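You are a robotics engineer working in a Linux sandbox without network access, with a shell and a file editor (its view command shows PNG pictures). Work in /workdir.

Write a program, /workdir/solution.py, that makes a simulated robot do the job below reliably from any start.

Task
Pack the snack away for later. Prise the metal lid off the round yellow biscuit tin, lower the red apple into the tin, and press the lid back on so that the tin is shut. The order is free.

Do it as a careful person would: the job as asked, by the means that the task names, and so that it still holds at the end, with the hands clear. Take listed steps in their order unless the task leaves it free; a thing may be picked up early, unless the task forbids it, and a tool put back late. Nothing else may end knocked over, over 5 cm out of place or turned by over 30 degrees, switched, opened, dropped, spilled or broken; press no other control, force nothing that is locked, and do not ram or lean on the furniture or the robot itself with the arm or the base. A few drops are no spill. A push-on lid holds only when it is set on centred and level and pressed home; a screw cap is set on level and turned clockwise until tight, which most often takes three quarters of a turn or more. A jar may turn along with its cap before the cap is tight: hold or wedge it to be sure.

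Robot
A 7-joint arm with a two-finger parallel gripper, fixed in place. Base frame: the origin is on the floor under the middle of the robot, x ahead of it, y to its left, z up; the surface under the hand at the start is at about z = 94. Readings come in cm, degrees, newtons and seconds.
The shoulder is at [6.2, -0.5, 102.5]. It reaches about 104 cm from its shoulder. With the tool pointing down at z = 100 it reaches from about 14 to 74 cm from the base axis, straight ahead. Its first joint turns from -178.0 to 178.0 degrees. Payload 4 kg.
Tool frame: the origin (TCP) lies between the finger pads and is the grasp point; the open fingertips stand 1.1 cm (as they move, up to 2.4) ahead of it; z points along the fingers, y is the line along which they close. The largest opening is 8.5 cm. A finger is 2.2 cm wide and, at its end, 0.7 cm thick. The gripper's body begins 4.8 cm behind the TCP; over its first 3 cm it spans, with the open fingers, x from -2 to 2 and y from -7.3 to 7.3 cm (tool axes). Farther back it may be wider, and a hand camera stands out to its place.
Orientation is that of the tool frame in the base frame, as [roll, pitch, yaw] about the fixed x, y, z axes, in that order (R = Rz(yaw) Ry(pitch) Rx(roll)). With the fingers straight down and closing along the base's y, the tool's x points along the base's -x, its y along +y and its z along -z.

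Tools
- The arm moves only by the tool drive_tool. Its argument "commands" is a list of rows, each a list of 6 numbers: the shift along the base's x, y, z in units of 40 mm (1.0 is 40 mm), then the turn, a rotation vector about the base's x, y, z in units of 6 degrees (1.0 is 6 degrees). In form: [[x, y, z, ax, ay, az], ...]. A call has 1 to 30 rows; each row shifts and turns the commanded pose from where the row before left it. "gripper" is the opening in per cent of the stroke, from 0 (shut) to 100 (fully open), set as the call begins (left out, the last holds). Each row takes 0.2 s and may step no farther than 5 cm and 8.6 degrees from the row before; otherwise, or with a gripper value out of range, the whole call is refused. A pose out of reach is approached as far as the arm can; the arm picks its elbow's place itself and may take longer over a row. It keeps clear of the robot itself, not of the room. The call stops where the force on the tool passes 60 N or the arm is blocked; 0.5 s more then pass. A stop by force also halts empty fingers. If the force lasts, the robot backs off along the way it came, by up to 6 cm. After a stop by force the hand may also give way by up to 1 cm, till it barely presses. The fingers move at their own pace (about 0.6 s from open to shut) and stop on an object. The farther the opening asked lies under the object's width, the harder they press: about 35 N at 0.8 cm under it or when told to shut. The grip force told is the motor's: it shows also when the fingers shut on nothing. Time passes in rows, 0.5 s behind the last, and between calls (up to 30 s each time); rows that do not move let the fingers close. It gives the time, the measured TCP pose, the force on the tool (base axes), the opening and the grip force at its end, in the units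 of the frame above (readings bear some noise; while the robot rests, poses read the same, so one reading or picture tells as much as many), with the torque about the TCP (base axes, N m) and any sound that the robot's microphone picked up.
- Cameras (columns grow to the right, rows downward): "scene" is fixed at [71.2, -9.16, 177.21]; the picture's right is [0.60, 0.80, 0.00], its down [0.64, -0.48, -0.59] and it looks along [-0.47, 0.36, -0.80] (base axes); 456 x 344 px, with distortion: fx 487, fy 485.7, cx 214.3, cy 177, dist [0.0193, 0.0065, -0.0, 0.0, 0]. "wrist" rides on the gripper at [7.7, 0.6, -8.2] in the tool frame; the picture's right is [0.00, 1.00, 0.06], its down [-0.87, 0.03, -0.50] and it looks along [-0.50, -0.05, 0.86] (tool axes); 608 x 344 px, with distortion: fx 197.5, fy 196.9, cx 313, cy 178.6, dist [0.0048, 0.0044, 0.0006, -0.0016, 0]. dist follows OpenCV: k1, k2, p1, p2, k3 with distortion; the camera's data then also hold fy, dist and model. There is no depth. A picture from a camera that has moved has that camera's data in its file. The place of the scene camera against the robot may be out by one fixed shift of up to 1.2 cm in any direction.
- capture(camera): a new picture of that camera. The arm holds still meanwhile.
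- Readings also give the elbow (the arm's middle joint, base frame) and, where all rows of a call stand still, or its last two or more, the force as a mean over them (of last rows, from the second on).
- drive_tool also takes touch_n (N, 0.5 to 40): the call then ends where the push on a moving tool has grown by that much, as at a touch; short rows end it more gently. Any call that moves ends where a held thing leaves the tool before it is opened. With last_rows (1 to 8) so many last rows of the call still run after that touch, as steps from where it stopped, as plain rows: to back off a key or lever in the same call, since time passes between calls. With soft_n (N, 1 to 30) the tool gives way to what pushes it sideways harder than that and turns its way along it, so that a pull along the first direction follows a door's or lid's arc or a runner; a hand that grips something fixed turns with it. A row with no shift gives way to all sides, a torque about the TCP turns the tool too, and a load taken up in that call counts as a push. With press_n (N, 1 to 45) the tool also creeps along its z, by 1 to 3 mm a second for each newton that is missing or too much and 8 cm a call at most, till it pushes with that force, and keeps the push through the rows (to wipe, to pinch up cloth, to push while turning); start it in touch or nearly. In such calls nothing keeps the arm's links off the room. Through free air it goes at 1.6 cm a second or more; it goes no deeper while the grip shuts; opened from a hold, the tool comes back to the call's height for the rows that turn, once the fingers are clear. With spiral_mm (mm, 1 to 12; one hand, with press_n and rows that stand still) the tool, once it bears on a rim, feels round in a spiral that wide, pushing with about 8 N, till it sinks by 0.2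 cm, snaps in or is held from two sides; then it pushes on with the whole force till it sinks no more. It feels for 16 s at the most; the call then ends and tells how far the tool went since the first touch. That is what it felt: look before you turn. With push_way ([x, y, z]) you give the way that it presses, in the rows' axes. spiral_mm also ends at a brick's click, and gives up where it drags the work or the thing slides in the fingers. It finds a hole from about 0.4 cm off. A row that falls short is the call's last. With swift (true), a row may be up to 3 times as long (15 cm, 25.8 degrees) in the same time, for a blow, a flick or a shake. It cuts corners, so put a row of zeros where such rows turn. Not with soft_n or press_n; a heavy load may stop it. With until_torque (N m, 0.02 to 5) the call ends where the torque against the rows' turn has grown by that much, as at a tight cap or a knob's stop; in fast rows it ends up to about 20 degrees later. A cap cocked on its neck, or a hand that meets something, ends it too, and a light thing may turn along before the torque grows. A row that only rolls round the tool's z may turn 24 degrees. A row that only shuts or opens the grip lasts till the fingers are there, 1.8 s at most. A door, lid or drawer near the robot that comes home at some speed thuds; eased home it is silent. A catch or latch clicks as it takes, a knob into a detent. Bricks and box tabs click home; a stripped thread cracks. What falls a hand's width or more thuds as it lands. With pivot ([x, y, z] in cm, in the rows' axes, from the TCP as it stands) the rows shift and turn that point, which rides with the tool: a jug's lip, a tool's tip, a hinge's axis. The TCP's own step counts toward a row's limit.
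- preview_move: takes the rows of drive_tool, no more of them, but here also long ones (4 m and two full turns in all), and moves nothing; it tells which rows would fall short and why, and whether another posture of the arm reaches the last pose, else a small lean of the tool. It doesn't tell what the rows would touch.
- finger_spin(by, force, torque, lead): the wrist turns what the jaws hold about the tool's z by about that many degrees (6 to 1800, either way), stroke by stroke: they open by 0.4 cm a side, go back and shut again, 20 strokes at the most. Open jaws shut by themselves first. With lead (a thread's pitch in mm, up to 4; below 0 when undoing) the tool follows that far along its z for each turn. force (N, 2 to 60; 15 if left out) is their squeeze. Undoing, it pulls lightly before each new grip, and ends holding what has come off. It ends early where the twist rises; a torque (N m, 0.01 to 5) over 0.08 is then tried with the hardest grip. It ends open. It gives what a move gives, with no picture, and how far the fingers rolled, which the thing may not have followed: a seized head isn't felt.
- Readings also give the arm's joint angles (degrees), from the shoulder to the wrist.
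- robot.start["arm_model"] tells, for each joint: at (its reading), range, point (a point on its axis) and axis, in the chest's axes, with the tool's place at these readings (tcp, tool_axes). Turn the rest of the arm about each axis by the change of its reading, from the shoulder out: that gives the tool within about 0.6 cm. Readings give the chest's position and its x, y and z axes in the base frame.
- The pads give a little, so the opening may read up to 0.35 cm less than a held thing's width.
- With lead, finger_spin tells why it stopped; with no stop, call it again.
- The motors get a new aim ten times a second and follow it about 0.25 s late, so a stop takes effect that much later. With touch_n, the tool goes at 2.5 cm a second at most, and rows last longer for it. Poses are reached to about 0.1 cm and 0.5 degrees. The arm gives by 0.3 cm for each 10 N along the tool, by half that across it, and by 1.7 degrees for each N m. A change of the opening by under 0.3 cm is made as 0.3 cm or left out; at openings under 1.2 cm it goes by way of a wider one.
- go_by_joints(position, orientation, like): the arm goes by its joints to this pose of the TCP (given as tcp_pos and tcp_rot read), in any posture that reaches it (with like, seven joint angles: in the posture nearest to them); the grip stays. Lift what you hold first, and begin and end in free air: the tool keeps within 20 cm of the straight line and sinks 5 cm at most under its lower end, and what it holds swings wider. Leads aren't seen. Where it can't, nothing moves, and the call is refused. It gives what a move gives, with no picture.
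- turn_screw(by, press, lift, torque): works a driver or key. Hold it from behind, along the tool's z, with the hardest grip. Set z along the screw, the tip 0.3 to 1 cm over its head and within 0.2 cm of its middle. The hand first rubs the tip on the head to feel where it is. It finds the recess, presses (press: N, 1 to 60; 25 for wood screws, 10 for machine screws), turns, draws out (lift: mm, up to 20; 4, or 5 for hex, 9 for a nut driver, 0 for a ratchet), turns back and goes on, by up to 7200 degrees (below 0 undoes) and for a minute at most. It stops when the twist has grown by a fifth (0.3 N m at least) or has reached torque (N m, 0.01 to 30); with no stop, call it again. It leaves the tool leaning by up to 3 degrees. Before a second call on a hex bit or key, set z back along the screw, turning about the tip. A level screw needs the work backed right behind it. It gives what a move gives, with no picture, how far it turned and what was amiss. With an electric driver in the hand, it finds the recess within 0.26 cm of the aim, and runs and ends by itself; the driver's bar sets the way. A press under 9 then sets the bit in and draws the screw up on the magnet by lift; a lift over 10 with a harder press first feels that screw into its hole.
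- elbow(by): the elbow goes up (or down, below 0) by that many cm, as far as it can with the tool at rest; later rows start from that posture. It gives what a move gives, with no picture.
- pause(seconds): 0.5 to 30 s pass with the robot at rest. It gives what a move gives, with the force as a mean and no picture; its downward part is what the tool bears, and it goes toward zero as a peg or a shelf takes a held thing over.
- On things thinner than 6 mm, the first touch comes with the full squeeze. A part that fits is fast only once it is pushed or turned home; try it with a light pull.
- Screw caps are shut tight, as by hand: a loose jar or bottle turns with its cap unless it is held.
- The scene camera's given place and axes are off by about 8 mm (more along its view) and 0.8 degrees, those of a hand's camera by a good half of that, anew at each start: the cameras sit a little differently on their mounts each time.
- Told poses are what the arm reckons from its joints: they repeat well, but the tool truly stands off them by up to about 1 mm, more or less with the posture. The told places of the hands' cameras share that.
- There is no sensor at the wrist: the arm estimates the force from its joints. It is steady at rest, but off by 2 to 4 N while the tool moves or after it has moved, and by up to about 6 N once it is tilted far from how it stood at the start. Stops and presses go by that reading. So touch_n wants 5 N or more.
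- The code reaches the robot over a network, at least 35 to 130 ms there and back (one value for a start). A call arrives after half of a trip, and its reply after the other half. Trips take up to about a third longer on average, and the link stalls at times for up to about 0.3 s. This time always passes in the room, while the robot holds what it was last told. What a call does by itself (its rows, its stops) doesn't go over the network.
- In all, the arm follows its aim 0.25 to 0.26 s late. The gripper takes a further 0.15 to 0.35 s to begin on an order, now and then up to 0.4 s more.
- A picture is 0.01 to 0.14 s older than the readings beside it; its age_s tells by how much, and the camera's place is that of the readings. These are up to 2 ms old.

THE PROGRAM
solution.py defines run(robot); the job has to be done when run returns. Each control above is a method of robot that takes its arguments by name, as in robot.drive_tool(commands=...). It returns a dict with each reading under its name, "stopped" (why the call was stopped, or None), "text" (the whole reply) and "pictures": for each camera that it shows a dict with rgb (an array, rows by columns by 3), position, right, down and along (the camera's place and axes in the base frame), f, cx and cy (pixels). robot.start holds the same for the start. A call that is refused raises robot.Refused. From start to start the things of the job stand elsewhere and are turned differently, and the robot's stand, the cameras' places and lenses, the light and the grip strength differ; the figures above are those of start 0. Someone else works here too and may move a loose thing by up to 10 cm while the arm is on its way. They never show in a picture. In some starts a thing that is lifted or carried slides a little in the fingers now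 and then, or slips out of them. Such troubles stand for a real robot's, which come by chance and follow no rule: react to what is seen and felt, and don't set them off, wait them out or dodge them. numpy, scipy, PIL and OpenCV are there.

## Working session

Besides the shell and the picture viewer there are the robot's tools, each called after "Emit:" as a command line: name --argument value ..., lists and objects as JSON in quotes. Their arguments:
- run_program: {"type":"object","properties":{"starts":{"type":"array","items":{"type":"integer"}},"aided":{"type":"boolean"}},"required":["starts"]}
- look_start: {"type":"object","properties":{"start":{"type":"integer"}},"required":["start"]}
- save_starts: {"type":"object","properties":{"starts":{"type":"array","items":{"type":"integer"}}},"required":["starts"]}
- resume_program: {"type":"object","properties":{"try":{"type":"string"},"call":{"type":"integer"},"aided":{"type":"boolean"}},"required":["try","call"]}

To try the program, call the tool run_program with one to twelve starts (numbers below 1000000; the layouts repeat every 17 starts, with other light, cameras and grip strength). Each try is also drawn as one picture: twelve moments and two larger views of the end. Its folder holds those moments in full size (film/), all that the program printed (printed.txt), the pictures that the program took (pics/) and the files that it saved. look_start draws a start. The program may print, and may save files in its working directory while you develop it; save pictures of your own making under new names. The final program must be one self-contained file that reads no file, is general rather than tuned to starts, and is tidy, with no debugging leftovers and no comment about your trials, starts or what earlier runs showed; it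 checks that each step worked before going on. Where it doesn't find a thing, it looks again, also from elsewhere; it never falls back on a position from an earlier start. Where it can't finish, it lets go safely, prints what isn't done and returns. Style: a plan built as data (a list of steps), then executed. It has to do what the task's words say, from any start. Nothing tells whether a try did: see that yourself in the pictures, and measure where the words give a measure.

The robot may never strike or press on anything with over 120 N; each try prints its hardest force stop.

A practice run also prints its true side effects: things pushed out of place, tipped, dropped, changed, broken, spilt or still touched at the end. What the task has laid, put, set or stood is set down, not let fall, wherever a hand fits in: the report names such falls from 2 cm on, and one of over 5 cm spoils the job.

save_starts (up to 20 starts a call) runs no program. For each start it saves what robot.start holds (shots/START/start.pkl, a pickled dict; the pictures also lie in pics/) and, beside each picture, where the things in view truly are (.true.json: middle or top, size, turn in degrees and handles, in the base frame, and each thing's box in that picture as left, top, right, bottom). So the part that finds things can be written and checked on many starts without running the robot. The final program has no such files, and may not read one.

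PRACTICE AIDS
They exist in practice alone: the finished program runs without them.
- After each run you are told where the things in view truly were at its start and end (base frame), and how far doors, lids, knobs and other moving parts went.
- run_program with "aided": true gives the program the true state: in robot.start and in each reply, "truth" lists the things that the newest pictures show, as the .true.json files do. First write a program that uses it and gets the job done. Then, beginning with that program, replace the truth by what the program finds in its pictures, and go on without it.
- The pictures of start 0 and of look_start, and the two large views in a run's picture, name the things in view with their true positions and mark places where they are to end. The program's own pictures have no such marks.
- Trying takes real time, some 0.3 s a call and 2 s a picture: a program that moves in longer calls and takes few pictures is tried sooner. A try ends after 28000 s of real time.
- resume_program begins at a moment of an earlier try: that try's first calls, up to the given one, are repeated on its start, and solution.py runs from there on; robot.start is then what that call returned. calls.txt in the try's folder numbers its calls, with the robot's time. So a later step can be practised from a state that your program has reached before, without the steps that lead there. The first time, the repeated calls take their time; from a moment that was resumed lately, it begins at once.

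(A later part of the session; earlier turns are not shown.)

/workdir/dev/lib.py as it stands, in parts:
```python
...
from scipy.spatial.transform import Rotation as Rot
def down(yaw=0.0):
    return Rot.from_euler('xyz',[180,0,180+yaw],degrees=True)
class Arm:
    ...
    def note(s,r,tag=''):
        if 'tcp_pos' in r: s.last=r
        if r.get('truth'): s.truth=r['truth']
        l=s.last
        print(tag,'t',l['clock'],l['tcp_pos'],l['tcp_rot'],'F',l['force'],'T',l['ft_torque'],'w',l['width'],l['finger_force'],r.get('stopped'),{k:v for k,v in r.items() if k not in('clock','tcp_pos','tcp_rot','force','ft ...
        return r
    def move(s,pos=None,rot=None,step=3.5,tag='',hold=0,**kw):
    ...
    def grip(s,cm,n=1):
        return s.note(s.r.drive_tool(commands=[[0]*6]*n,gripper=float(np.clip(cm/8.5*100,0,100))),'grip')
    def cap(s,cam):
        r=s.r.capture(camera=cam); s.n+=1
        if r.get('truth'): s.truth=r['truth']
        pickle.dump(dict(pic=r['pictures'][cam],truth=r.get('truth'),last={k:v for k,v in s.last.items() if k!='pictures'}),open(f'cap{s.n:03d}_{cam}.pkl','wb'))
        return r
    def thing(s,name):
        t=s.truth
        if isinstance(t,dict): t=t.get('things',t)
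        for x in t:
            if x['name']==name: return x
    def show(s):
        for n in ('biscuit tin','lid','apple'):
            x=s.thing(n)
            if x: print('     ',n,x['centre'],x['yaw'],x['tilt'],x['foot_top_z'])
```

```bash
cd /workdir; ls runs runs/002_start0 runs/002_start0/pics; cut -c1-260 runs/002_start0/printed.txt | grep -v apple | head -60; cat runs/002_start0/calls.txt | cut -c1-200 | head
```

```text
runs:
002_start0

runs/002_start0:
calls.txt
cap001_wrist.pkl
cap002_wrist.pkl
cap003_wrist.pkl
cap004_wrist.pkl
cap005_scene.pkl
cap006_scene.pkl
cap007_wrist.pkl
film
film.png
pics
printed.txt
solution.py

runs/002_start0/pics:
000_scene.json
000_scene.png
000_wrist.json
000_wrist.png
002_wrist.json
002_wrist.png
004_wrist.json
004_wrist.png
006_wrist.json
006_wrist.png
009_wrist.json
009_wrist.png
022_scene.json
022_scene.png
024_scene.json
024_scene.png
025_wrist.json
025_wrist.png
 t 1.8 [46.84, 24.55, 114.47] [-179.8, -0.2, 180.0] F [0.5, -0.3, 0.4] T [0.05, 0.12, 0.0] w 5.12 0.0 None {"joints allow a turn about the tool's z of": [360.0, -30.0]} []
clock: 1.8
tcp_pos: [46.84, 24.55, 114.47]
tcp_rot: [-179.8, -0.2, 180.0]
force: [0.5, -0.3, 0.4]
ft_torque: [0.05, 0.12, 0.0]
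width: 5.12
finger_force: 0.0
joint angles: [27.0, 23.6, -7.0, 58.6, 2.9, 98.2, 147.0]
elbow: [21.17, 7.1, 141.1]
joints allow a turn about the tool's z of: [360.0, -30.0]
chest position: [0.0, 0.01, 102.48]
chest axes: [[1.0, 0.0, 0.0001], [0.0, 1.0, 0.0], [-0.0001, 0.0, 1.0]]
taken dict_keys(['stopped', 'text', 'taken', 'truth', 'pictures'])
 t 2.9 [46.94, 24.46, 108.59] [179.8, 0.2, 179.9] F [-0.5, -0.7, -0.6] T [-0.03, 0.0, 0.17] w 5.12 0.1 None {"joints allow a turn about the tool's z of": [360.0, -30.0]} []
 t 4.9 [46.93, 24.49, 105.3] [179.8, 0.1, 180.0] F [-0.6, -0.5, -0.1] T [0.0, -0.03, 0.08] w 5.12 0.0 None {"joints allow a turn about the tool's z of": [360.0, -30.0]} []
grip t 6.7 [46.93, 24.45, 105.33] [179.9, 0.1, 180.0] F [0.0, -0.8, -0.1] T [-0.13, 0.07, 0.17] w 2.08 34.6 None {'mean force': [-0.39, -0.58, -0.12], "joints allow a turn about the tool's z of": [360.0, -30.0]} []
pull t 8.2 [46.91, 24.46, 105.59] [179.8, 0.1, 180.0] F [-0.4, 0.0, -1.8] T [-0.04, 0.02, 0.05] w 2.08 35.2 None {'mean force': [-0.5, 0.01, -1.55], "joints allow a turn about the tool's z of": [360.0, -30.0], 'heard': 'pop'} []
      biscuit tin [46.9, 24.5, 98.3] -28.0 0 [94.0, 102.5]
      lid [46.9, 24.5, 103.1] -28.0 0 [101.4, 104.8]
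pull t 9.6 [46.92, 24.44, 105.95] [179.8, 0.1, 180.0] F [-0.4, -0.4, -2.2] T [-0.02, 0.07, -0.02] w 2.08 34.9 None {'mean force': [-0.39, -0.34, -2.13], "joints allow a turn about the tool's z of": [360.0, -30.0]} []
      biscuit tin [46.9, 24.5, 98.3] -28.0 0 [94.0, 102.5]
      lid [46.9, 24.5, 103.4] -28.0 0 [101.7, 105.1]
pull t 11.0 [46.93, 24.44, 106.19] [179.8, 0.1, 180.0] F [-0.6, -0.9, -1.8] T [0.04, 0.04, -0.02] w 2.08 34.8 None {'mean force': [-0.62, -0.94, -1.81], "joints allow a turn about the tool's z of": [360.0, -30.0]} []
      biscuit tin [46.9, 24.5, 98.3] -28.0 0 [94.0, 102.5]
      lid [46.9, 24.5, 103.7] -28.0 0 [102.0, 105.4]
pull t 12.4 [46.91, 24.45, 106.49] [179.8, 0.1, 180.0] F [-1.0, 0.1, -1.8] T [-0.01, -0.01, -0.03] w 2.08 35.1 None {'mean force': [-0.93, 0.03, -1.67], "joints allow a turn about the tool's z of": [360.0, -30.0]} []
      biscuit tin [46.9, 24.5, 98.3] -28.0 0 [94.0, 102.5]
      lid [46.9, 24.5, 104.0] -28.0 0 [102.3, 105.7]
pull t 13.8 [46.91, 24.47, 106.79] [179.8, 0.1, 180.0] F [-1.4, 0.5, -1.0] T [-0.08, -0.1, -0.03] w 2.08 34.6 None {'mean force': [-1.43, 0.41, -1.05], "joints allow a turn about the tool's z of": [360.0, -30.0]} []
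      biscuit tin [46.9, 24.5, 98.3] -28.0 0 [94.0, 102.5]
      lid [46.9, 24.5, 104.3] -28.0 0 [102.6, 106.0]
pull t 15.2 [46.9, 24.44, 107.14] [179.8, 0.1, 180.0] F [-1.6, 0.7, -1.1] T [-0.06, -0.14, -0.01] w 2.08 34.6 None {'mean force': [-1.6, 0.67, -1.0], "joints allow a turn about the tool's z of": [360.0, -30.0]} []
      biscuit tin [46.9, 24.5, 98.3] -28.0 0 [94.0, 102.5]
      lid [46.9, 24.5, 104.6] -28.0 0 [102.9, 106.3]
pull t 16.6 [46.91, 24.44, 107.41] [179.8, 0.1, 180.0] F [-1.9, 0.3, -1.1] T [-0.03, -0.18, -0.04] w 2.08 35.1 None {'mean force': [-1.85, 0.27, -1.0], "joints allow a turn about the tool's z of": [360.0, -30.0]} []
      biscuit tin [46.9, 24.5, 98.3] -28.0 0 [94.0, 102.5]
      lid [46.9, 24.5, 104.9] -28.0 0 [103.2, 106.6]
pull t 18.0 [46.91, 24.47, 107.77] [179.8, 0.1, 180.0] F [-1.9, 0.3, -1.9] T [-0.06, -0.21, -0.06] w 2.08 35.0 None {'mean force': [-1.91, 0.36, -1.76], "joints allow a turn about the tool's z of": [360.0, -30.0]} []
      biscuit tin [46.9, 24.5, 98.3] -28.0 0 [94.0, 102.5]
      lid [46.8, 24.5, 105.2] -28.0 0 [103.5, 106.9]
pull t 19.4 [46.94, 24.46, 108.02] [179.8, 0.1, 180.0] F [-1.2, -0.8, -1.3] T [0.07, -0.13, -0.02] w 2.08 35.2 None {'mean force': [-1.21, -0.76, -1.24], "joints allow a turn about the tool's z of": [360.0, -30.0]} []
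      biscuit tin [46.9, 24.5, 98.3] -28.0 0 [94.0, 102.5]
      lid [46.8, 24.6, 105.5] -28.0 0 [103.8, 107.2]
pull t 20.8 [46.9, 24.47, 108.36] [179.9, 0.1, 179.9] F [-0.3, -0.7, -0.2] T [0.09, 0.0, -0.02] w 2.08 35.2 None {'mean force': [-0.4, -0.71, -0.19], "joints allow a turn about the tool's z of": [360.0, -30.0]} []
      biscuit tin [46.9, 24.5, 98.3] -28.0 0 [94.0, 102.5]
      lid [46.9, 24.6, 105.8] -28.0 0 [104.2, 107.5]
      biscuit tin [46.9, 24.5, 98.3] -28.0 0 [94.0, 102.5]
      lid [46.9, 24.6, 105.8] -28.0 0 [104.2, 107.5]
 t 23.1 [46.92, 24.47, 113.32] [179.8, 0.1, 179.9] F [0.8, -0.2, -0.9] T [-0.1, 0.2, 0.01] w 2.08 35.2 None {'mean force': [0.76, -0.18, -0.63], "joints allow a turn about the tool's z of": [360.0, -30.0]} []
      biscuit tin [46.9, 24.5, 98.3] -28.0 0 [94.0, 102.5]
      lid [46.9, 24.6, 110.8] -28.0 0 [109.1, 112.5]
1 1.8 s drive_tool
2 1.9 s capture
3 2.9 s drive_tool
4 3.0 s capture
5 4.9 s drive_tool
6 5.0 s capture
7 6.7 s drive_tool
8 6.8 s capture
9 8.2 s drive_tool
10 9.6 s drive_tool
```

View /workdir/runs/002_start0/film.png

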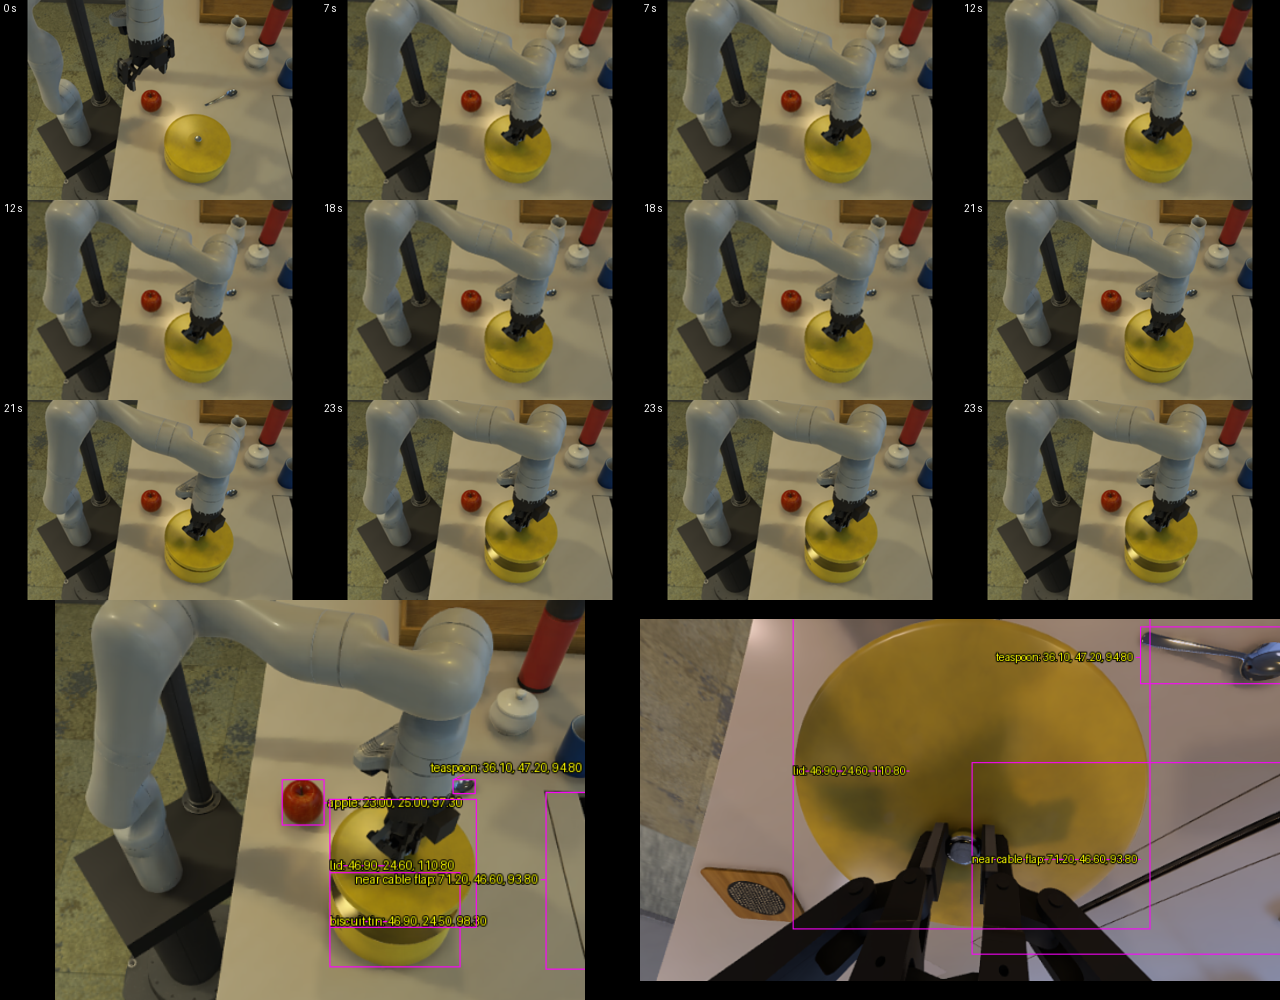

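```bash
cd /workdir; cat > dev/grid.py <<'E'
import sys,cv2,numpy as np,os
out=sys.argv[1]; cols=int(sys.argv[2]); sc=float(sys.argv[3]); fs=sys.argv[4:]
ims=[]
for f in fs:
    im=cv2.imread(f); im=cv2.resize(im,None,fx=sc,fy=sc,interpolation=cv2.INTER_CUBIC if sc>1 else cv2.INTER_AREA)
    p=f.split('/'); cv2.putText(im,(p[1] if len(p)>2 else '')+' '+p[-1][:-4],(4,14),0,0.45,(0,255,0),1); ims.append(im)
H=max(i.shape[0] for i in ims); W=max(i.shape[1] for i in ims)
rows=-(-len(ims)//cols); G=np.zeros((rows*H,cols*W,3),np.uint8)
for k,i in enumerate(ims): G[k//cols*H:k//cols*H+i.shape[0],k%cols*W:k%cols*W+i.shape[1]]=i
cv2.imwrite(out,G)
E
python3 dev/grid.py dev/g.png 2 1.2 runs/002_start0/pics/00{2,4,6,9}_wrist.png; head -c 1200 runs/002_start0/printed.txt | head -3
python3 - <<'E'
import pickle,numpy as np
from scipy.spatial.transform import Rotation as Rot
np.set_printoptions(precision=2,suppress=True,linewidth=200)
for s in range(17):
    d=pickle.load(open(f'shots/{s}/start.pkl','rb'))
    R=Rot.from_euler('xyz',d['tcp_rot'],degrees=True).as_matrix(); p=d['pictures']['wrist']; q=d['pictures']['scene']
    print(s,R.T@(p['position']-d['tcp_pos']),R.T@p['along'],R.T@p['right'],p['f'],p['dist'][:2],p['rgb'].shape,'|',q['position'],q['along'],q['f'],q['model'],p['model'])
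E
```

```text
[{'name': 'biscuit tin', 'centre': [46.9, 24.5, 98.3], 'size': [19.6, 19.6, 8.5], 'yaw': -28.0, 'tilt': 0, 'foot_top_z': [94.0, 102.5]}, {'name': 'apple', 'centre': [23.0, 25.0, 97.3], 'size': [7.5, 7.5, 6.6], 'yaw': 33.0, 'tilt': 0, 'foot_top_z': [94.0, 100.6]}, {'name': 'lid', 'centre': [46.9, 24.5, 102.8], 'size': [20.2, 20.2, 3.4], 'yaw': -28.0, 'tilt': 0, 'foot_top_z': [101.2, 104.5], 'handles': [[46.9, 24.5, 104.1]]}]
 t 1.8 [46.84, 24.55, 114.47] [-179.8, -0.2, 180.0] F [0.5, -0.3, 0.4] T [0.05, 0.12, 0.0] w 5.12 0.0 None {"joints allow a turn about the tool's z of": [360.0, -30.0]} []
clock: 1.8
0 [ 7.64  0.56 -8.16] [-0.5  -0.05  0.86] [0.   1.   0.06] 197.5 [0. 0.] (344, 608, 3) | [ 71.2   -9.16 177.21] [-0.47  0.36 -0.8 ] 487.0 radial radial
1 [ 7.82  0.12 -7.93] [-0.36 -0.01  0.93] [0.01 1.   0.01] 237.5 [-0.05  0.  ] (344, 608, 3) | [ -4.33  86.59 157.8 ] [ 0.3  -0.79 -0.53] 425.0 radial radial
2 [ 7.97 -0.12 -8.01] [-0.45  0.01  0.9 ] [-0.09  0.99 -0.05] 207.6 [ 0. -0.] (344, 608, 3) | [ 65.81  45.81 176.59] [-0.41 -0.44 -0.8 ] 477.4 radial radial
3 [ 8.47  0.55 -7.96] [-0.46 -0.07  0.89] [-0.04  1.    0.06] 208.5 [-0.05  0.02] (344, 608, 3) | [ 55.85  66.32 177.16] [-0.29 -0.58 -0.76] 468.0 radial radial
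4 [ 8.    0.13 -7.94] [-0.4   0.03  0.92] [0.09 1.   0.  ] 226.9 [-0.01  0.01] (344, 608, 3) | [ 64.26  62.86 169.94] [-0.36 -0.54 -0.76] 384.4 radial radial
5 [ 7.67  0.63 -8.  ] [-0.5   0.04  0.86] [-0.03  1.   -0.06] 286.0 [-0.03 -0.02] (344, 608, 3) | [ 81.18  28.5  177.88] [-0.53 -0.06 -0.85] 434.5 radial radial
6 [ 7.77  0.52 -7.58] [-0.47 -0.05  0.88] [0.05 1.   0.08] 235.6 [-0.01  0.01] (344, 608, 3) | [ 64.42 -26.31 184.25] [-0.24  0.54 -0.81] 482.2 radial radial
7 [ 8.61  0.57 -8.23] [-0.41  0.02  0.91] [ 0.02  1.   -0.02] 254.2 [-0.   -0.02] (344, 608, 3) | [ 93.05   8.1  169.9 ] [-0.67 -0.   -0.74] 374.8 radial radial
8 [ 7.64  0.4  -8.2 ] [-0.5   0.02  0.87] [0.1  0.99 0.04] 243.9 [-0.01  0.01] (344, 608, 3) | [ 70.18  42.8  172.71] [-0.45 -0.43 -0.78] 468.0 radial radial
9 [ 8.39  0.18 -7.7 ] [-0.43 -0.05  0.9 ] [0.01 1.   0.06] 249.6 [-0.06  0.02] (344, 608, 3) | [ 85.59  60.72 209.91] [-0.43 -0.38 -0.82] 482.2 radial radial
10 [ 7.48  0.58 -7.77] [-0.41  0.04  0.91] [ 0.05  1.   -0.03] 219.3 [-0.  0.] (344, 608, 3) | [ 97.77 -18.68 201.22] [-0.55  0.29 -0.79] 468.0 radial radial
11 [ 8.   -0.61 -8.04] [-0.39 -0.04  0.92] [-0.11  0.99 -0.  ] 227.6 [-0.06  0.01] (344, 608, 3) | [ 74.55 -16.08 163.9 ] [-0.54  0.5  -0.68] 477.4 radial radial
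12 [ 7.88  0.64 -7.8 ] [-0.41  0.06  0.91] [ 0.01  1.   -0.06] 241.9 [-0.05  0.01] (344, 608, 3) | [ 77.68 -24.3  166.1 ] [-0.53  0.48 -0.7 ] 426.6 radial radial
13 [ 7.49  0.25 -7.6 ] [-0.36  0.03  0.93] [-0.02  1.   -0.05] 222.5 [-0.06  0.02] (344, 608, 3) | [ 80.09  41.76 174.64] [-0.55 -0.28 -0.79] 361.0 radial radial
14 [ 8.2  -0.65 -7.62] [-0.42 -0.05  0.91] [-0.11  0.99  0.01] 260.6 [ 0.01 -0.01] (344, 608, 3) | [ 94.29  18.02 167.72] [-0.69 -0.15 -0.71] 369.6 radial radial
15 [ 8.04  0.38 -7.59] [-0.49  0.06  0.87] [ 0.1   1.   -0.02] 211.1 [-0.04  0.01] (344, 608, 3) | [ 74.93 -44.5  207.77] [-0.37  0.51 -0.78] 463.4 radial radial
16 [ 8.16  0.05 -8.12] [-0.43 -0.06  0.9 ] [0.02 1.   0.07] 209.9 [-0.02  0.  ] (344, 608, 3) | [ 49.12  63.61 172.37] [-0.19 -0.57 -0.8 ] 387.4 radial radial
```

View /workdir/dev/g.png

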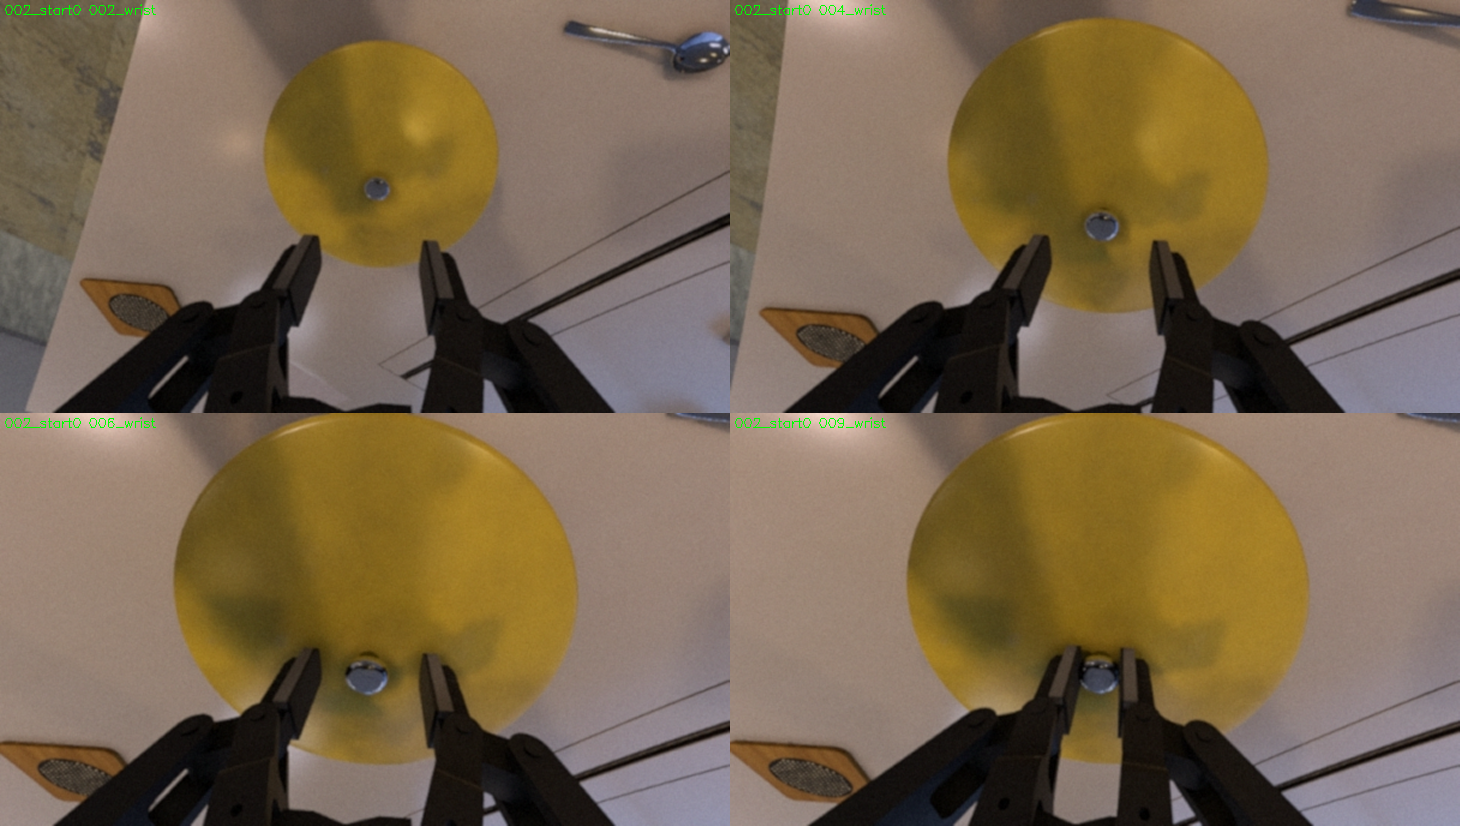

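```bash
cd /workdir; cat > dev/ortho.py <<'E'
import pickle,json,numpy as np,cv2
def proj(p,P):
    d=P-p['position']; z=d@p['along']; x=d@p['right']/z; y=d@p['down']/z
    k1,k2,p1,p2,k3=p['dist']; r2=x*x+y*y; g=1+k1*r2+k2*r2*r2+k3*r2**3
    u=p['f']*(x*g+2*p1*x*y+p2*(r2+2*x*x))+p['cx']; v=p['fy']*(y*g+p1*(r2+2*y*y)+2*p2*x*y)+p['cy']
    bad=(z<1)|(r2>3.5); u[bad]=-10
    return u.astype('f4'),v.astype('f4')
ims=[]
for s in range(17):
    d=pickle.load(open(f'shots/{s}/start.pkl','rb'))
    z=json.load(open(f'shots/{s}/pics/000_scene.true.json'))['things'][0]['foot_top_z'][0]
    X,Y=np.meshgrid(np.arange(-10,100,.4),np.arange(-40,80,.4),indexing='ij')
    P=np.dstack([X,Y,X*0+z])
    a=cv2.remap(d['pictures']['scene']['rgb'],*proj(d['pictures']['scene'],P),1)
    b=cv2.remap(d['pictures']['wrist']['rgb'],*proj(d['pictures']['wrist'],P),1)
    im=np.where(a.sum(2,keepdims=True)>0,a,b)[:,:,::-1].copy()
    for x in range(0,100,20):
        for y in range(-40,80,20): cv2.circle(im,(int((y+40)/.4),int((x+10)/.4)),3 if (x,y)==(0,0) else 1,(0,255,0),-1)
    cv2.circle(im,(100,25),int(70/.4),(255,0,0),1)
    cv2.putText(im,str(s),(5,20),0,0.7,(0,255,0),2); ims.append(im)
ims+= [im*0]*1
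cv2.imwrite('dev/g.png',np.vstack([np.hstack(ims[i*6:i*6+6]) for i in range(3)]))
E
python3 dev/ortho.py
```

```text
(no output)
```

View /workdir/dev/g.png

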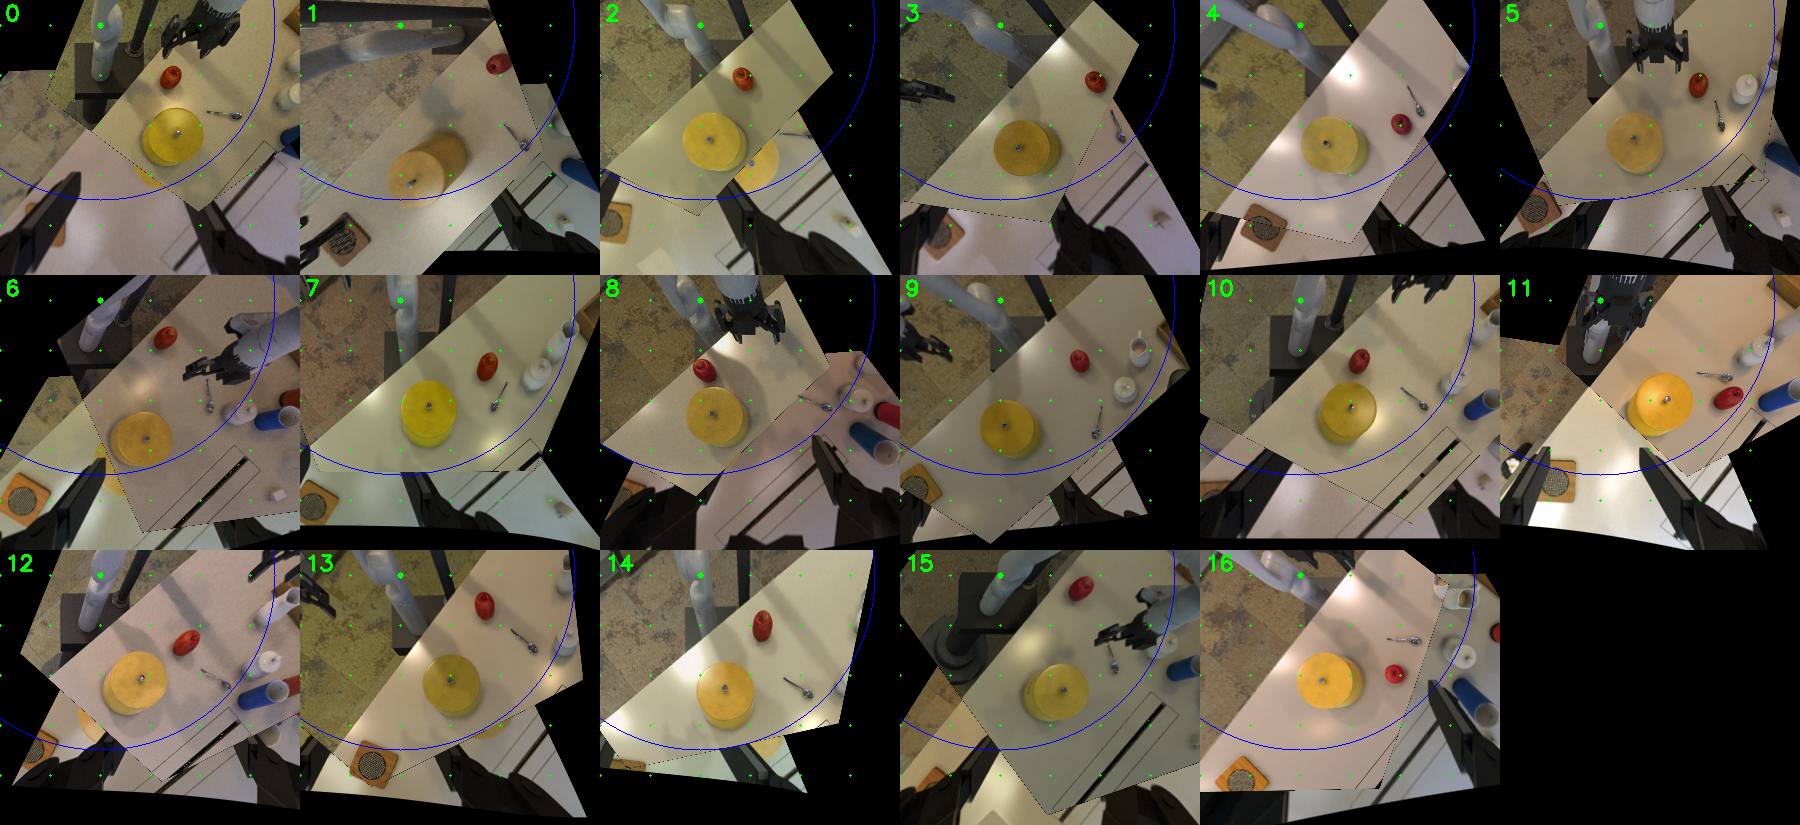

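```bash
cd /workdir; python3 - <<'E'
s=open('dev/lib.py').read()
s=s.replace('''def down(yaw=0.0):
    return Rot.from_euler('xyz',[180,0,180+yaw],degrees=True)''','''def down(yaw=0.0,tilt=0.0):
    return Rot.from_euler('xyz',[180,-tilt,yaw],degrees=True)
def az(p): return np.degrees(np.arctan2(p[1],p[0]-6))
def pol(r,a,z): return np.array([6+r*np.cos(np.radians(a)),r*np.sin(np.radians(a)),z])''')
s=s.replace("""'chest axes')}, list(r.get('pictures',{})))""","""'chest axes',"joints allow a turn about the tool's z of")})""")
open('dev/lib.py','w').write(s)
E
cat dev/lib.py > solution.py; cat >> solution.py <<'E'
def run(robot):
    a=Arm(robot)
    p=pol(38,25,138)
    a.note(robot.go_by_joints(position=list(p),orientation=list(down(25,18).as_euler('xyz',degrees=True)),like=[25,5,0,55,0,105,0]),'joints')
    print(a.last['joint angles'])
    a.cap('wrist'); a.cap('scene'); a.show()
    for r_,a_ in ((42,70),(52,35),(52,0)):
        a.move(pol(r_,a_,138),down(a_,22),tag='survey',hold=1); print(a.last['joint angles'])
        a.cap('wrist')
    a.cap('scene'); a.show()
    lid=a.thing('lid'); h=np.array(lid['handles'][0]); top=lid['foot_top_z'][1]; A=az(h)
    for dz,dy in ((20,-90),(9,-90),(9,90),(20,90),(14,0),(6,0)):
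        a.move([h[0],h[1],top+dz],down(A+dy*0.98),gripper=100,hold=1,tag='view'); a.cap('wrist')
    a.show()
    lid=a.thing('lid'); h=np.array(lid['handles'][0]); top=lid['foot_top_z'][1]
    a.move([h[0],h[1],top+5],down(A),gripper=47)
    a.move([h[0],h[1],top+1.5],down(A))
    a.move([h[0],h[1],top-0.5],down(A),step=0.1,touch_n=6,tag='touch')
    a.note(robot.pause(seconds=0.5),'pause')
    a.move([h[0],h[1],top+0.75],down(A))
    a.cap('wrist')
    a.grip(0)
    g=a.pos
    a.cap('wrist')
    for i in range(4):
        a.note(robot.drive_tool(commands=[[0,0,0.1/4,0,0,0],[0]*6,[0]*6]),'pull')
    a.move(g+[0,0,2.5],step=0.3,hold=3,tag='pull')
    a.cap('scene');a.show(); a.cap('wrist')
    off=[0,0.2,0.4,0.6,0.3,0.8][int(abs(robot.start['tcp_pos'][0])*100+.5)%6]
    print('OFFSET',off)
    a.move(g+[off,0,2.5])
    a.move(g+[off,0,-0.3],step=0.1,touch_n=6,tag='set')
    for i in range(8):
        r=a.note(robot.drive_tool(commands=[[0,0,-0.15/4,0,0,0],[0]*6,[0]*6]),'push')
        if r['force'][2]>42: break
    a.cap('wrist');a.show()
    a.grip(5)
    a.move(g+[0,0,10]); a.cap('wrist'); a.cap('scene'); a.show()
E
```

```text
(no output)
```

Emit:
run_program --starts '[1,2,3,4,5,7]' --aided true

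```text
start 1: the program crashed; ended at 0 s after 1 calls; force stops 0; side effects: none; picture: runs/003_start1/film.png
truly, at the start (base frame, cm): biscuit tin middle [51.8, 16.2, 98.9], turned -48.0 degrees; apple middle [13.6, 40.9, 98.0], turned 178.0 degrees; lid middle [51.8, 16.2, 103.5], turned -48.0 degrees; teaspoon middle [43.3, 45.4, 95.4], turned 47.0 degrees
truly, at the end (base frame, cm): biscuit tin middle [51.8, 16.2, 98.9], turned -48.0 degrees; apple middle [13.6, 40.9, 98.0], turned 178.0 degrees; lid middle [51.8, 16.2, 103.5], turned -48.0 degrees; teaspoon middle [43.3, 45.4, 95.4], turned 47.0 degrees
Traceback (most recent call last):
  File "solution.py", line 48, in run
    a.note(robot.go_by_joints(position=list(p),orientation=list(down(25,18).as_euler('xyz',degrees=True)),like=[25,5,0,55,0,105,0]),'joints')
           ~~~~~~~~~~~~~~~~~~^^^^^^^^^^^^^^^^^^^^^^^^^^^^^^^^^^^^^^^^^^^^^^^^^^^^^^^^^^^^^^^^^^^^^^^^^^^^^^^^^^^^^^^^^^^^^^^^^^^^^^
Refused: it found no way there; nothing moved

start 2: the program crashed; ended at 0 s after 1 calls; force stops 0; side effects: none; picture: runs/003_start2/film.png
truly, at the start (base frame, cm): biscuit tin middle [47.5, 10.2, 98.0], turned -57.0 degrees; apple middle [23.0, 19.8, 97.1], turned 32.0 degrees; lid middle [47.5, 10.2, 102.6], turned -57.0 degrees
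truly, at the end (base frame, cm): biscuit tin middle [47.5, 10.2, 98.0], turned -57.0 degrees; apple middle [23.0, 19.8, 97.1], turned 32.0 degrees; lid middle [47.5, 10.2, 102.6], turned -57.0 degrees
Traceback (most recent call last):
  File "solution.py", line 48, in run
    a.note(robot.go_by_joints(position=list(p),orientation=list(down(25,18).as_euler('xyz',degrees=True)),like=[25,5,0,55,0,105,0]),'joints')
           ~~~~~~~~~~~~~~~~~~^^^^^^^^^^^^^^^^^^^^^^^^^^^^^^^^^^^^^^^^^^^^^^^^^^^^^^^^^^^^^^^^^^^^^^^^^^^^^^^^^^^^^^^^^^^^^^^^^^^^^^
Refused: it found no way there; nothing moved

start 3: the program crashed; ended at 0 s after 1 calls; force stops 0; side effects: none; picture: runs/003_start3/film.png
truly, at the start (base frame, cm): biscuit tin middle [49.2, 13.7, 98.4], turned -61.0 degrees; apple middle [23.9, 38.5, 97.5], turned 36.0 degrees; lid middle [49.2, 13.7, 103.0], turned -61.0 degrees
truly, at the end (base frame, cm): biscuit tin middle [49.2, 13.7, 98.4], turned -61.0 degrees; apple middle [23.9, 38.5, 97.5], turned 36.0 degrees; lid middle [49.2, 13.7, 103.0], turned -61.0 degrees
Traceback (most recent call last):
  File "solution.py", line 48, in run
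    a.note(robot.go_by_joints(position=list(p),orientation=list(down(25,18).as_euler('xyz',degrees=True)),like=[25,5,0,55,0,105,0]),'joints')
           ~~~~~~~~~~~~~~~~~~^^^^^^^^^^^^^^^^^^^^^^^^^^^^^^^^^^^^^^^^^^^^^^^^^^^^^^^^^^^^^^^^^^^^^^^^^^^^^^^^^^^^^^^^^^^^^^^^^^^^^^
Refused: it found no way there; nothing moved

start 4: the program crashed; ended at 0 s after 1 calls; force stops 0; side effects: none; picture: runs/003_start4/film.png
truly, at the start (base frame, cm): biscuit tin middle [48.2, 18.9, 99.1], turned -40.0 degrees; apple middle [39.6, 42.7, 98.2], turned 7.0 degrees; lid middle [48.2, 18.9, 103.7], turned -40.0 degrees
truly, at the end (base frame, cm): biscuit tin middle [48.2, 18.9, 99.1], turned -40.0 degrees; apple middle [39.6, 42.7, 98.2], turned 7.0 degrees; lid middle [48.2, 18.9, 103.7], turned -40.0 degrees
Traceback (most recent call last):
  File "solution.py", line 48, in run
    a.note(robot.go_by_joints(position=list(p),orientation=list(down(25,18).as_euler('xyz',degrees=True)),like=[25,5,0,55,0,105,0]),'joints')
           ~~~~~~~~~~~~~~~~~~^^^^^^^^^^^^^^^^^^^^^^^^^^^^^^^^^^^^^^^^^^^^^^^^^^^^^^^^^^^^^^^^^^^^^^^^^^^^^^^^^^^^^^^^^^^^^^^^^^^^^^
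Refused: it found no way there; nothing moved

start 5: the program crashed; ended at 0 s after 1 calls; force stops 0; side effects: none; picture: runs/003_start5/film.png
truly, at the start (base frame, cm): biscuit tin middle [49.6, 15.4, 99.0], turned -52.0 degrees; apple middle [26.6, 38.8, 98.0], turned 114.0 degrees; lid middle [49.6, 15.4, 103.5], turned -52.0 degrees; teaspoon middle [36.2, 47.1, 95.5], turned 12.0 degrees; sugar bowl lid middle [28.9, 55.9, 102.3], turned -4.0 degrees; sugar bowl middle [28.9, 55.9, 98.0], turned -4.0 degrees
truly, at the end (base frame, cm): biscuit tin middle [49.6, 15.4, 99.0], turned -52.0 degrees; apple middle [26.6, 38.8, 98.0], turned 114.0 degrees; lid middle [49.6, 15.4, 103.5], turned -52.0 degrees; teaspoon middle [36.2, 47.1, 95.5], turned 12.0 degrees; sugar bowl lid middle [28.9, 55.9, 102.3], turned -4.0 degrees; sugar bowl middle [28.9, 55.9, 98.0], turned -4.0 degrees
Traceback (most recent call last):
  File "solution.py", line 48, in run
    a.note(robot.go_by_joints(position=list(p),orientation=list(down(25,18).as_euler('xyz',degrees=True)),like=[25,5,0,55,0,105,0]),'joints')
           ~~~~~~~~~~~~~~~~~~^^^^^^^^^^^^^^^^^^^^^^^^^^^^^^^^^^^^^^^^^^^^^^^^^^^^^^^^^^^^^^^^^^^^^^^^^^^^^^^^^^^^^^^^^^^^^^^^^^^^^^
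Refused: it found no way there; nothing moved

start 7: the program crashed; ended at 0 s after 1 calls; force stops 0; side effects: none; picture: runs/003_start7/film.png
truly, at the start (base frame, cm): biscuit tin middle [49.8, 9.3, 99.0], turned -29.0 degrees; apple middle [30.1, 31.6, 98.1], turned -164.0 degrees; lid middle [49.8, 9.3, 103.6], turned -29.0 degrees
truly, at the end (base frame, cm): biscuit tin middle [49.8, 9.3, 99.0], turned -29.0 degrees; apple middle [30.1, 31.6, 98.1], turned -164.0 degrees; lid middle [49.8, 9.3, 103.6], turned -29.0 degrees
Traceback (most recent call last):
  File "solution.py", line 48, in run
    a.note(robot.go_by_joints(position=list(p),orientation=list(down(25,18).as_euler('xyz',degrees=True)),like=[25,5,0,55,0,105,0]),'joints')
           ~~~~~~~~~~~~~~~~~~^^^^^^^^^^^^^^^^^^^^^^^^^^^^^^^^^^^^^^^^^^^^^^^^^^^^^^^^^^^^^^^^^^^^^^^^^^^^^^^^^^^^^^^^^^^^^^^^^^^^^^
Refused: it found no way there; nothing moved
```

```bash
cd /workdir; cat > dev/ik.py <<'E'
import pickle,numpy as np,sys
sys.path.insert(0,'dev')
from lib import *
from scipy.optimize import least_squares
np.set_printoptions(precision=1,suppress=True,linewidth=200)
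d=pickle.load(open('shots/0/start.pkl','rb')); m=d['arm_model']
def fk(q):
    p=np.array(m['tcp']); R=Rot.from_matrix(np.array(m['tool_axes']).T)
    for i in range(6,-1,-1):
        r=Rot.from_rotvec(np.array(m['axis'][i])*np.radians(q[i]-m['at'][i])); c=np.array(m['point'][i])
        p=r.apply(p-c)+c; R=r*R
    return p+d['chest position'],R
def ik(p,R,q0):
    def f(q):
        a,b=fk(q); return np.r_[a-p,(b*R.inv()).as_rotvec(degrees=True),q[2]*0.1]
    s=least_squares(f,q0); return s.x,np.abs(s.fun).max()
if __name__=='__main__':
  print(down(0,18).as_matrix())
  for r,z,t in ((38,138,18),(42,138,22),(52,138,22),(45,135,20),(45,130,20),(45,126,0),(45,122,0),(50,122,0),(55,118,0),(60,115,0),(60,112,0),(65,112,0),(65,108,0),(68,98,0),(70,98,0),(24,99,0),(24,120,0),(18,99,0),(18,120,0),(40,145,35)):
    print(r,z,t,*ik(pol(r,25,z),down(25,t),[25,10,0,55,0,105,0]))
E
python3 dev/ik.py
```

```text
[[ 1.  -0.   0.3]
 [ 0.  -1.  -0. ]
 [ 0.3  0.  -1. ]]
38 138 18 [ 24.7  10.5   0.   30.9  -0.1 120.6   0.2] 1.4210854715202004e-13
42 138 22 [ 24.7  12.5   0.   30.1  -0.1 115.4   0.2] 3.120919281186075e-14
52 138 22 [ 24.8  32.    0.    0.   -0.1 125.2   0.1] 1.673406108067553
45 135 20 [ 24.8  15.2  -0.   32.9  -0.1 111.9   0.2] 8.429879017057829e-10
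45 130 20 [24.8  9.3  0.  52.  -0.1 98.7  0.2] 2.842170943040401e-14
45 126 0 [ 24.8  25.7  -0.   32.4  -0.  121.8   0.2] 2.5964226324504125e-09
45 122 0 [ 24.8  21.9   0.   46.7  -0.  111.3   0.2] 2.8421709430404007e-13
50 122 0 [ 24.8  31.9  -0.   30.1  -0.  118.    0.2] 5.777798477036008e-14
55 118 0 [ 24.8  39.8   0.   23.6  -0.  116.7   0.1] 3.5594212022260763e-09
60 115 0 [ 24.9  54.    0.    0.   -0.  125.8   0.1] 0.35327383488187536
60 112 0 [ 24.9  47.3  -0.   20.5  -0.  112.3   0.1] 1.6910917111090384e-12
65 112 0 [ 24.9  57.8   0.    0.   -0.  121.    0.1] 1.9293325931390513
65 108 0 [ 24.9  60.6   0.    0.   -0.  119.    0.1] 0.6548268290784165
68 98 0 [ 24.9  62.7   0.   14.2  -0.  103.2   0.1] 1.0473399925103877e-11
70 98 0 [ 24.9  69.2   0.    0.   -0.  110.3   0.1] 0.889439458173868
24 99 0 [ 24.6  -5.4   0.  122.7  -0.   62.7   0.3] 1.4210854715202004e-14
24 120 0 [ 24.6  -9.1   0.   86.4  -0.  102.7   0.3] 3.852775876111991e-10
18 99 0 [ 24.5 -14.5   0.  129.4  -0.   65.    0.5] 9.797037847647516e-09
18 120 0 [ 24.5 -17.1  -0.   91.9  -0.  105.2   0.5] 1.8597640644187273e-14
40 145 35 [ 24.6   6.3  -0.   27.7  -0.2 111.    0.2] 6.650680006714538e-12
```

```bash
cd /workdir; python3 - <<'E'
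import sys; sys.path.insert(0,'dev')
from ik import *
for r,z,t in ((25,140,28),(30,136,25),(30,135,22),(32,134,20),(44,134,22)):
    print(r,z,t,*ik(pol(r,25,z),down(25,t),[25,10,0,55,0,105,0]))
s=open('solution.py').read()
s=s.replace("pol(38,25,138)","pol(30,25,135)").replace("down(25,18)","down(25,22)").replace("like=[25,5,0,55,0,105,0]","like=[25,-10,0,62,0,105,0]")
s=s.replace("((42,70),(52,35),(52,0))","((30,75),(44,45),(44,0))").replace("pol(r_,a_,138)","pol(r_,a_,135)")
s=s.replace("((20,-90),(9,-90),(9,90),(20,90),(14,0),(6,0))","((14,-90),(5,-90),(5,90),(14,90),(14,0),(5,0))")
open('solution.py','w').write(s)
E
```

```text
25 140 28 [ 24.2 -13.6   0.   54.   -0.4 111.6   0.6] 5.968558980384842e-13
30 136 25 [ 24.5  -9.9   0.   60.1  -0.2 104.8   0.4] 5.027118277212139e-09
30 135 22 [ 24.5  -8.4   0.   59.9  -0.2 106.6   0.4] 2.798770992740174e-09
32 134 20 [ 24.6  -5.3   0.   58.7  -0.1 106.5   0.3] 1.8476953300705645e-10
44 134 22 [ 24.7   9.8   0.   43.6  -0.1 104.6   0.2] 1.4401949167001988e-13
```

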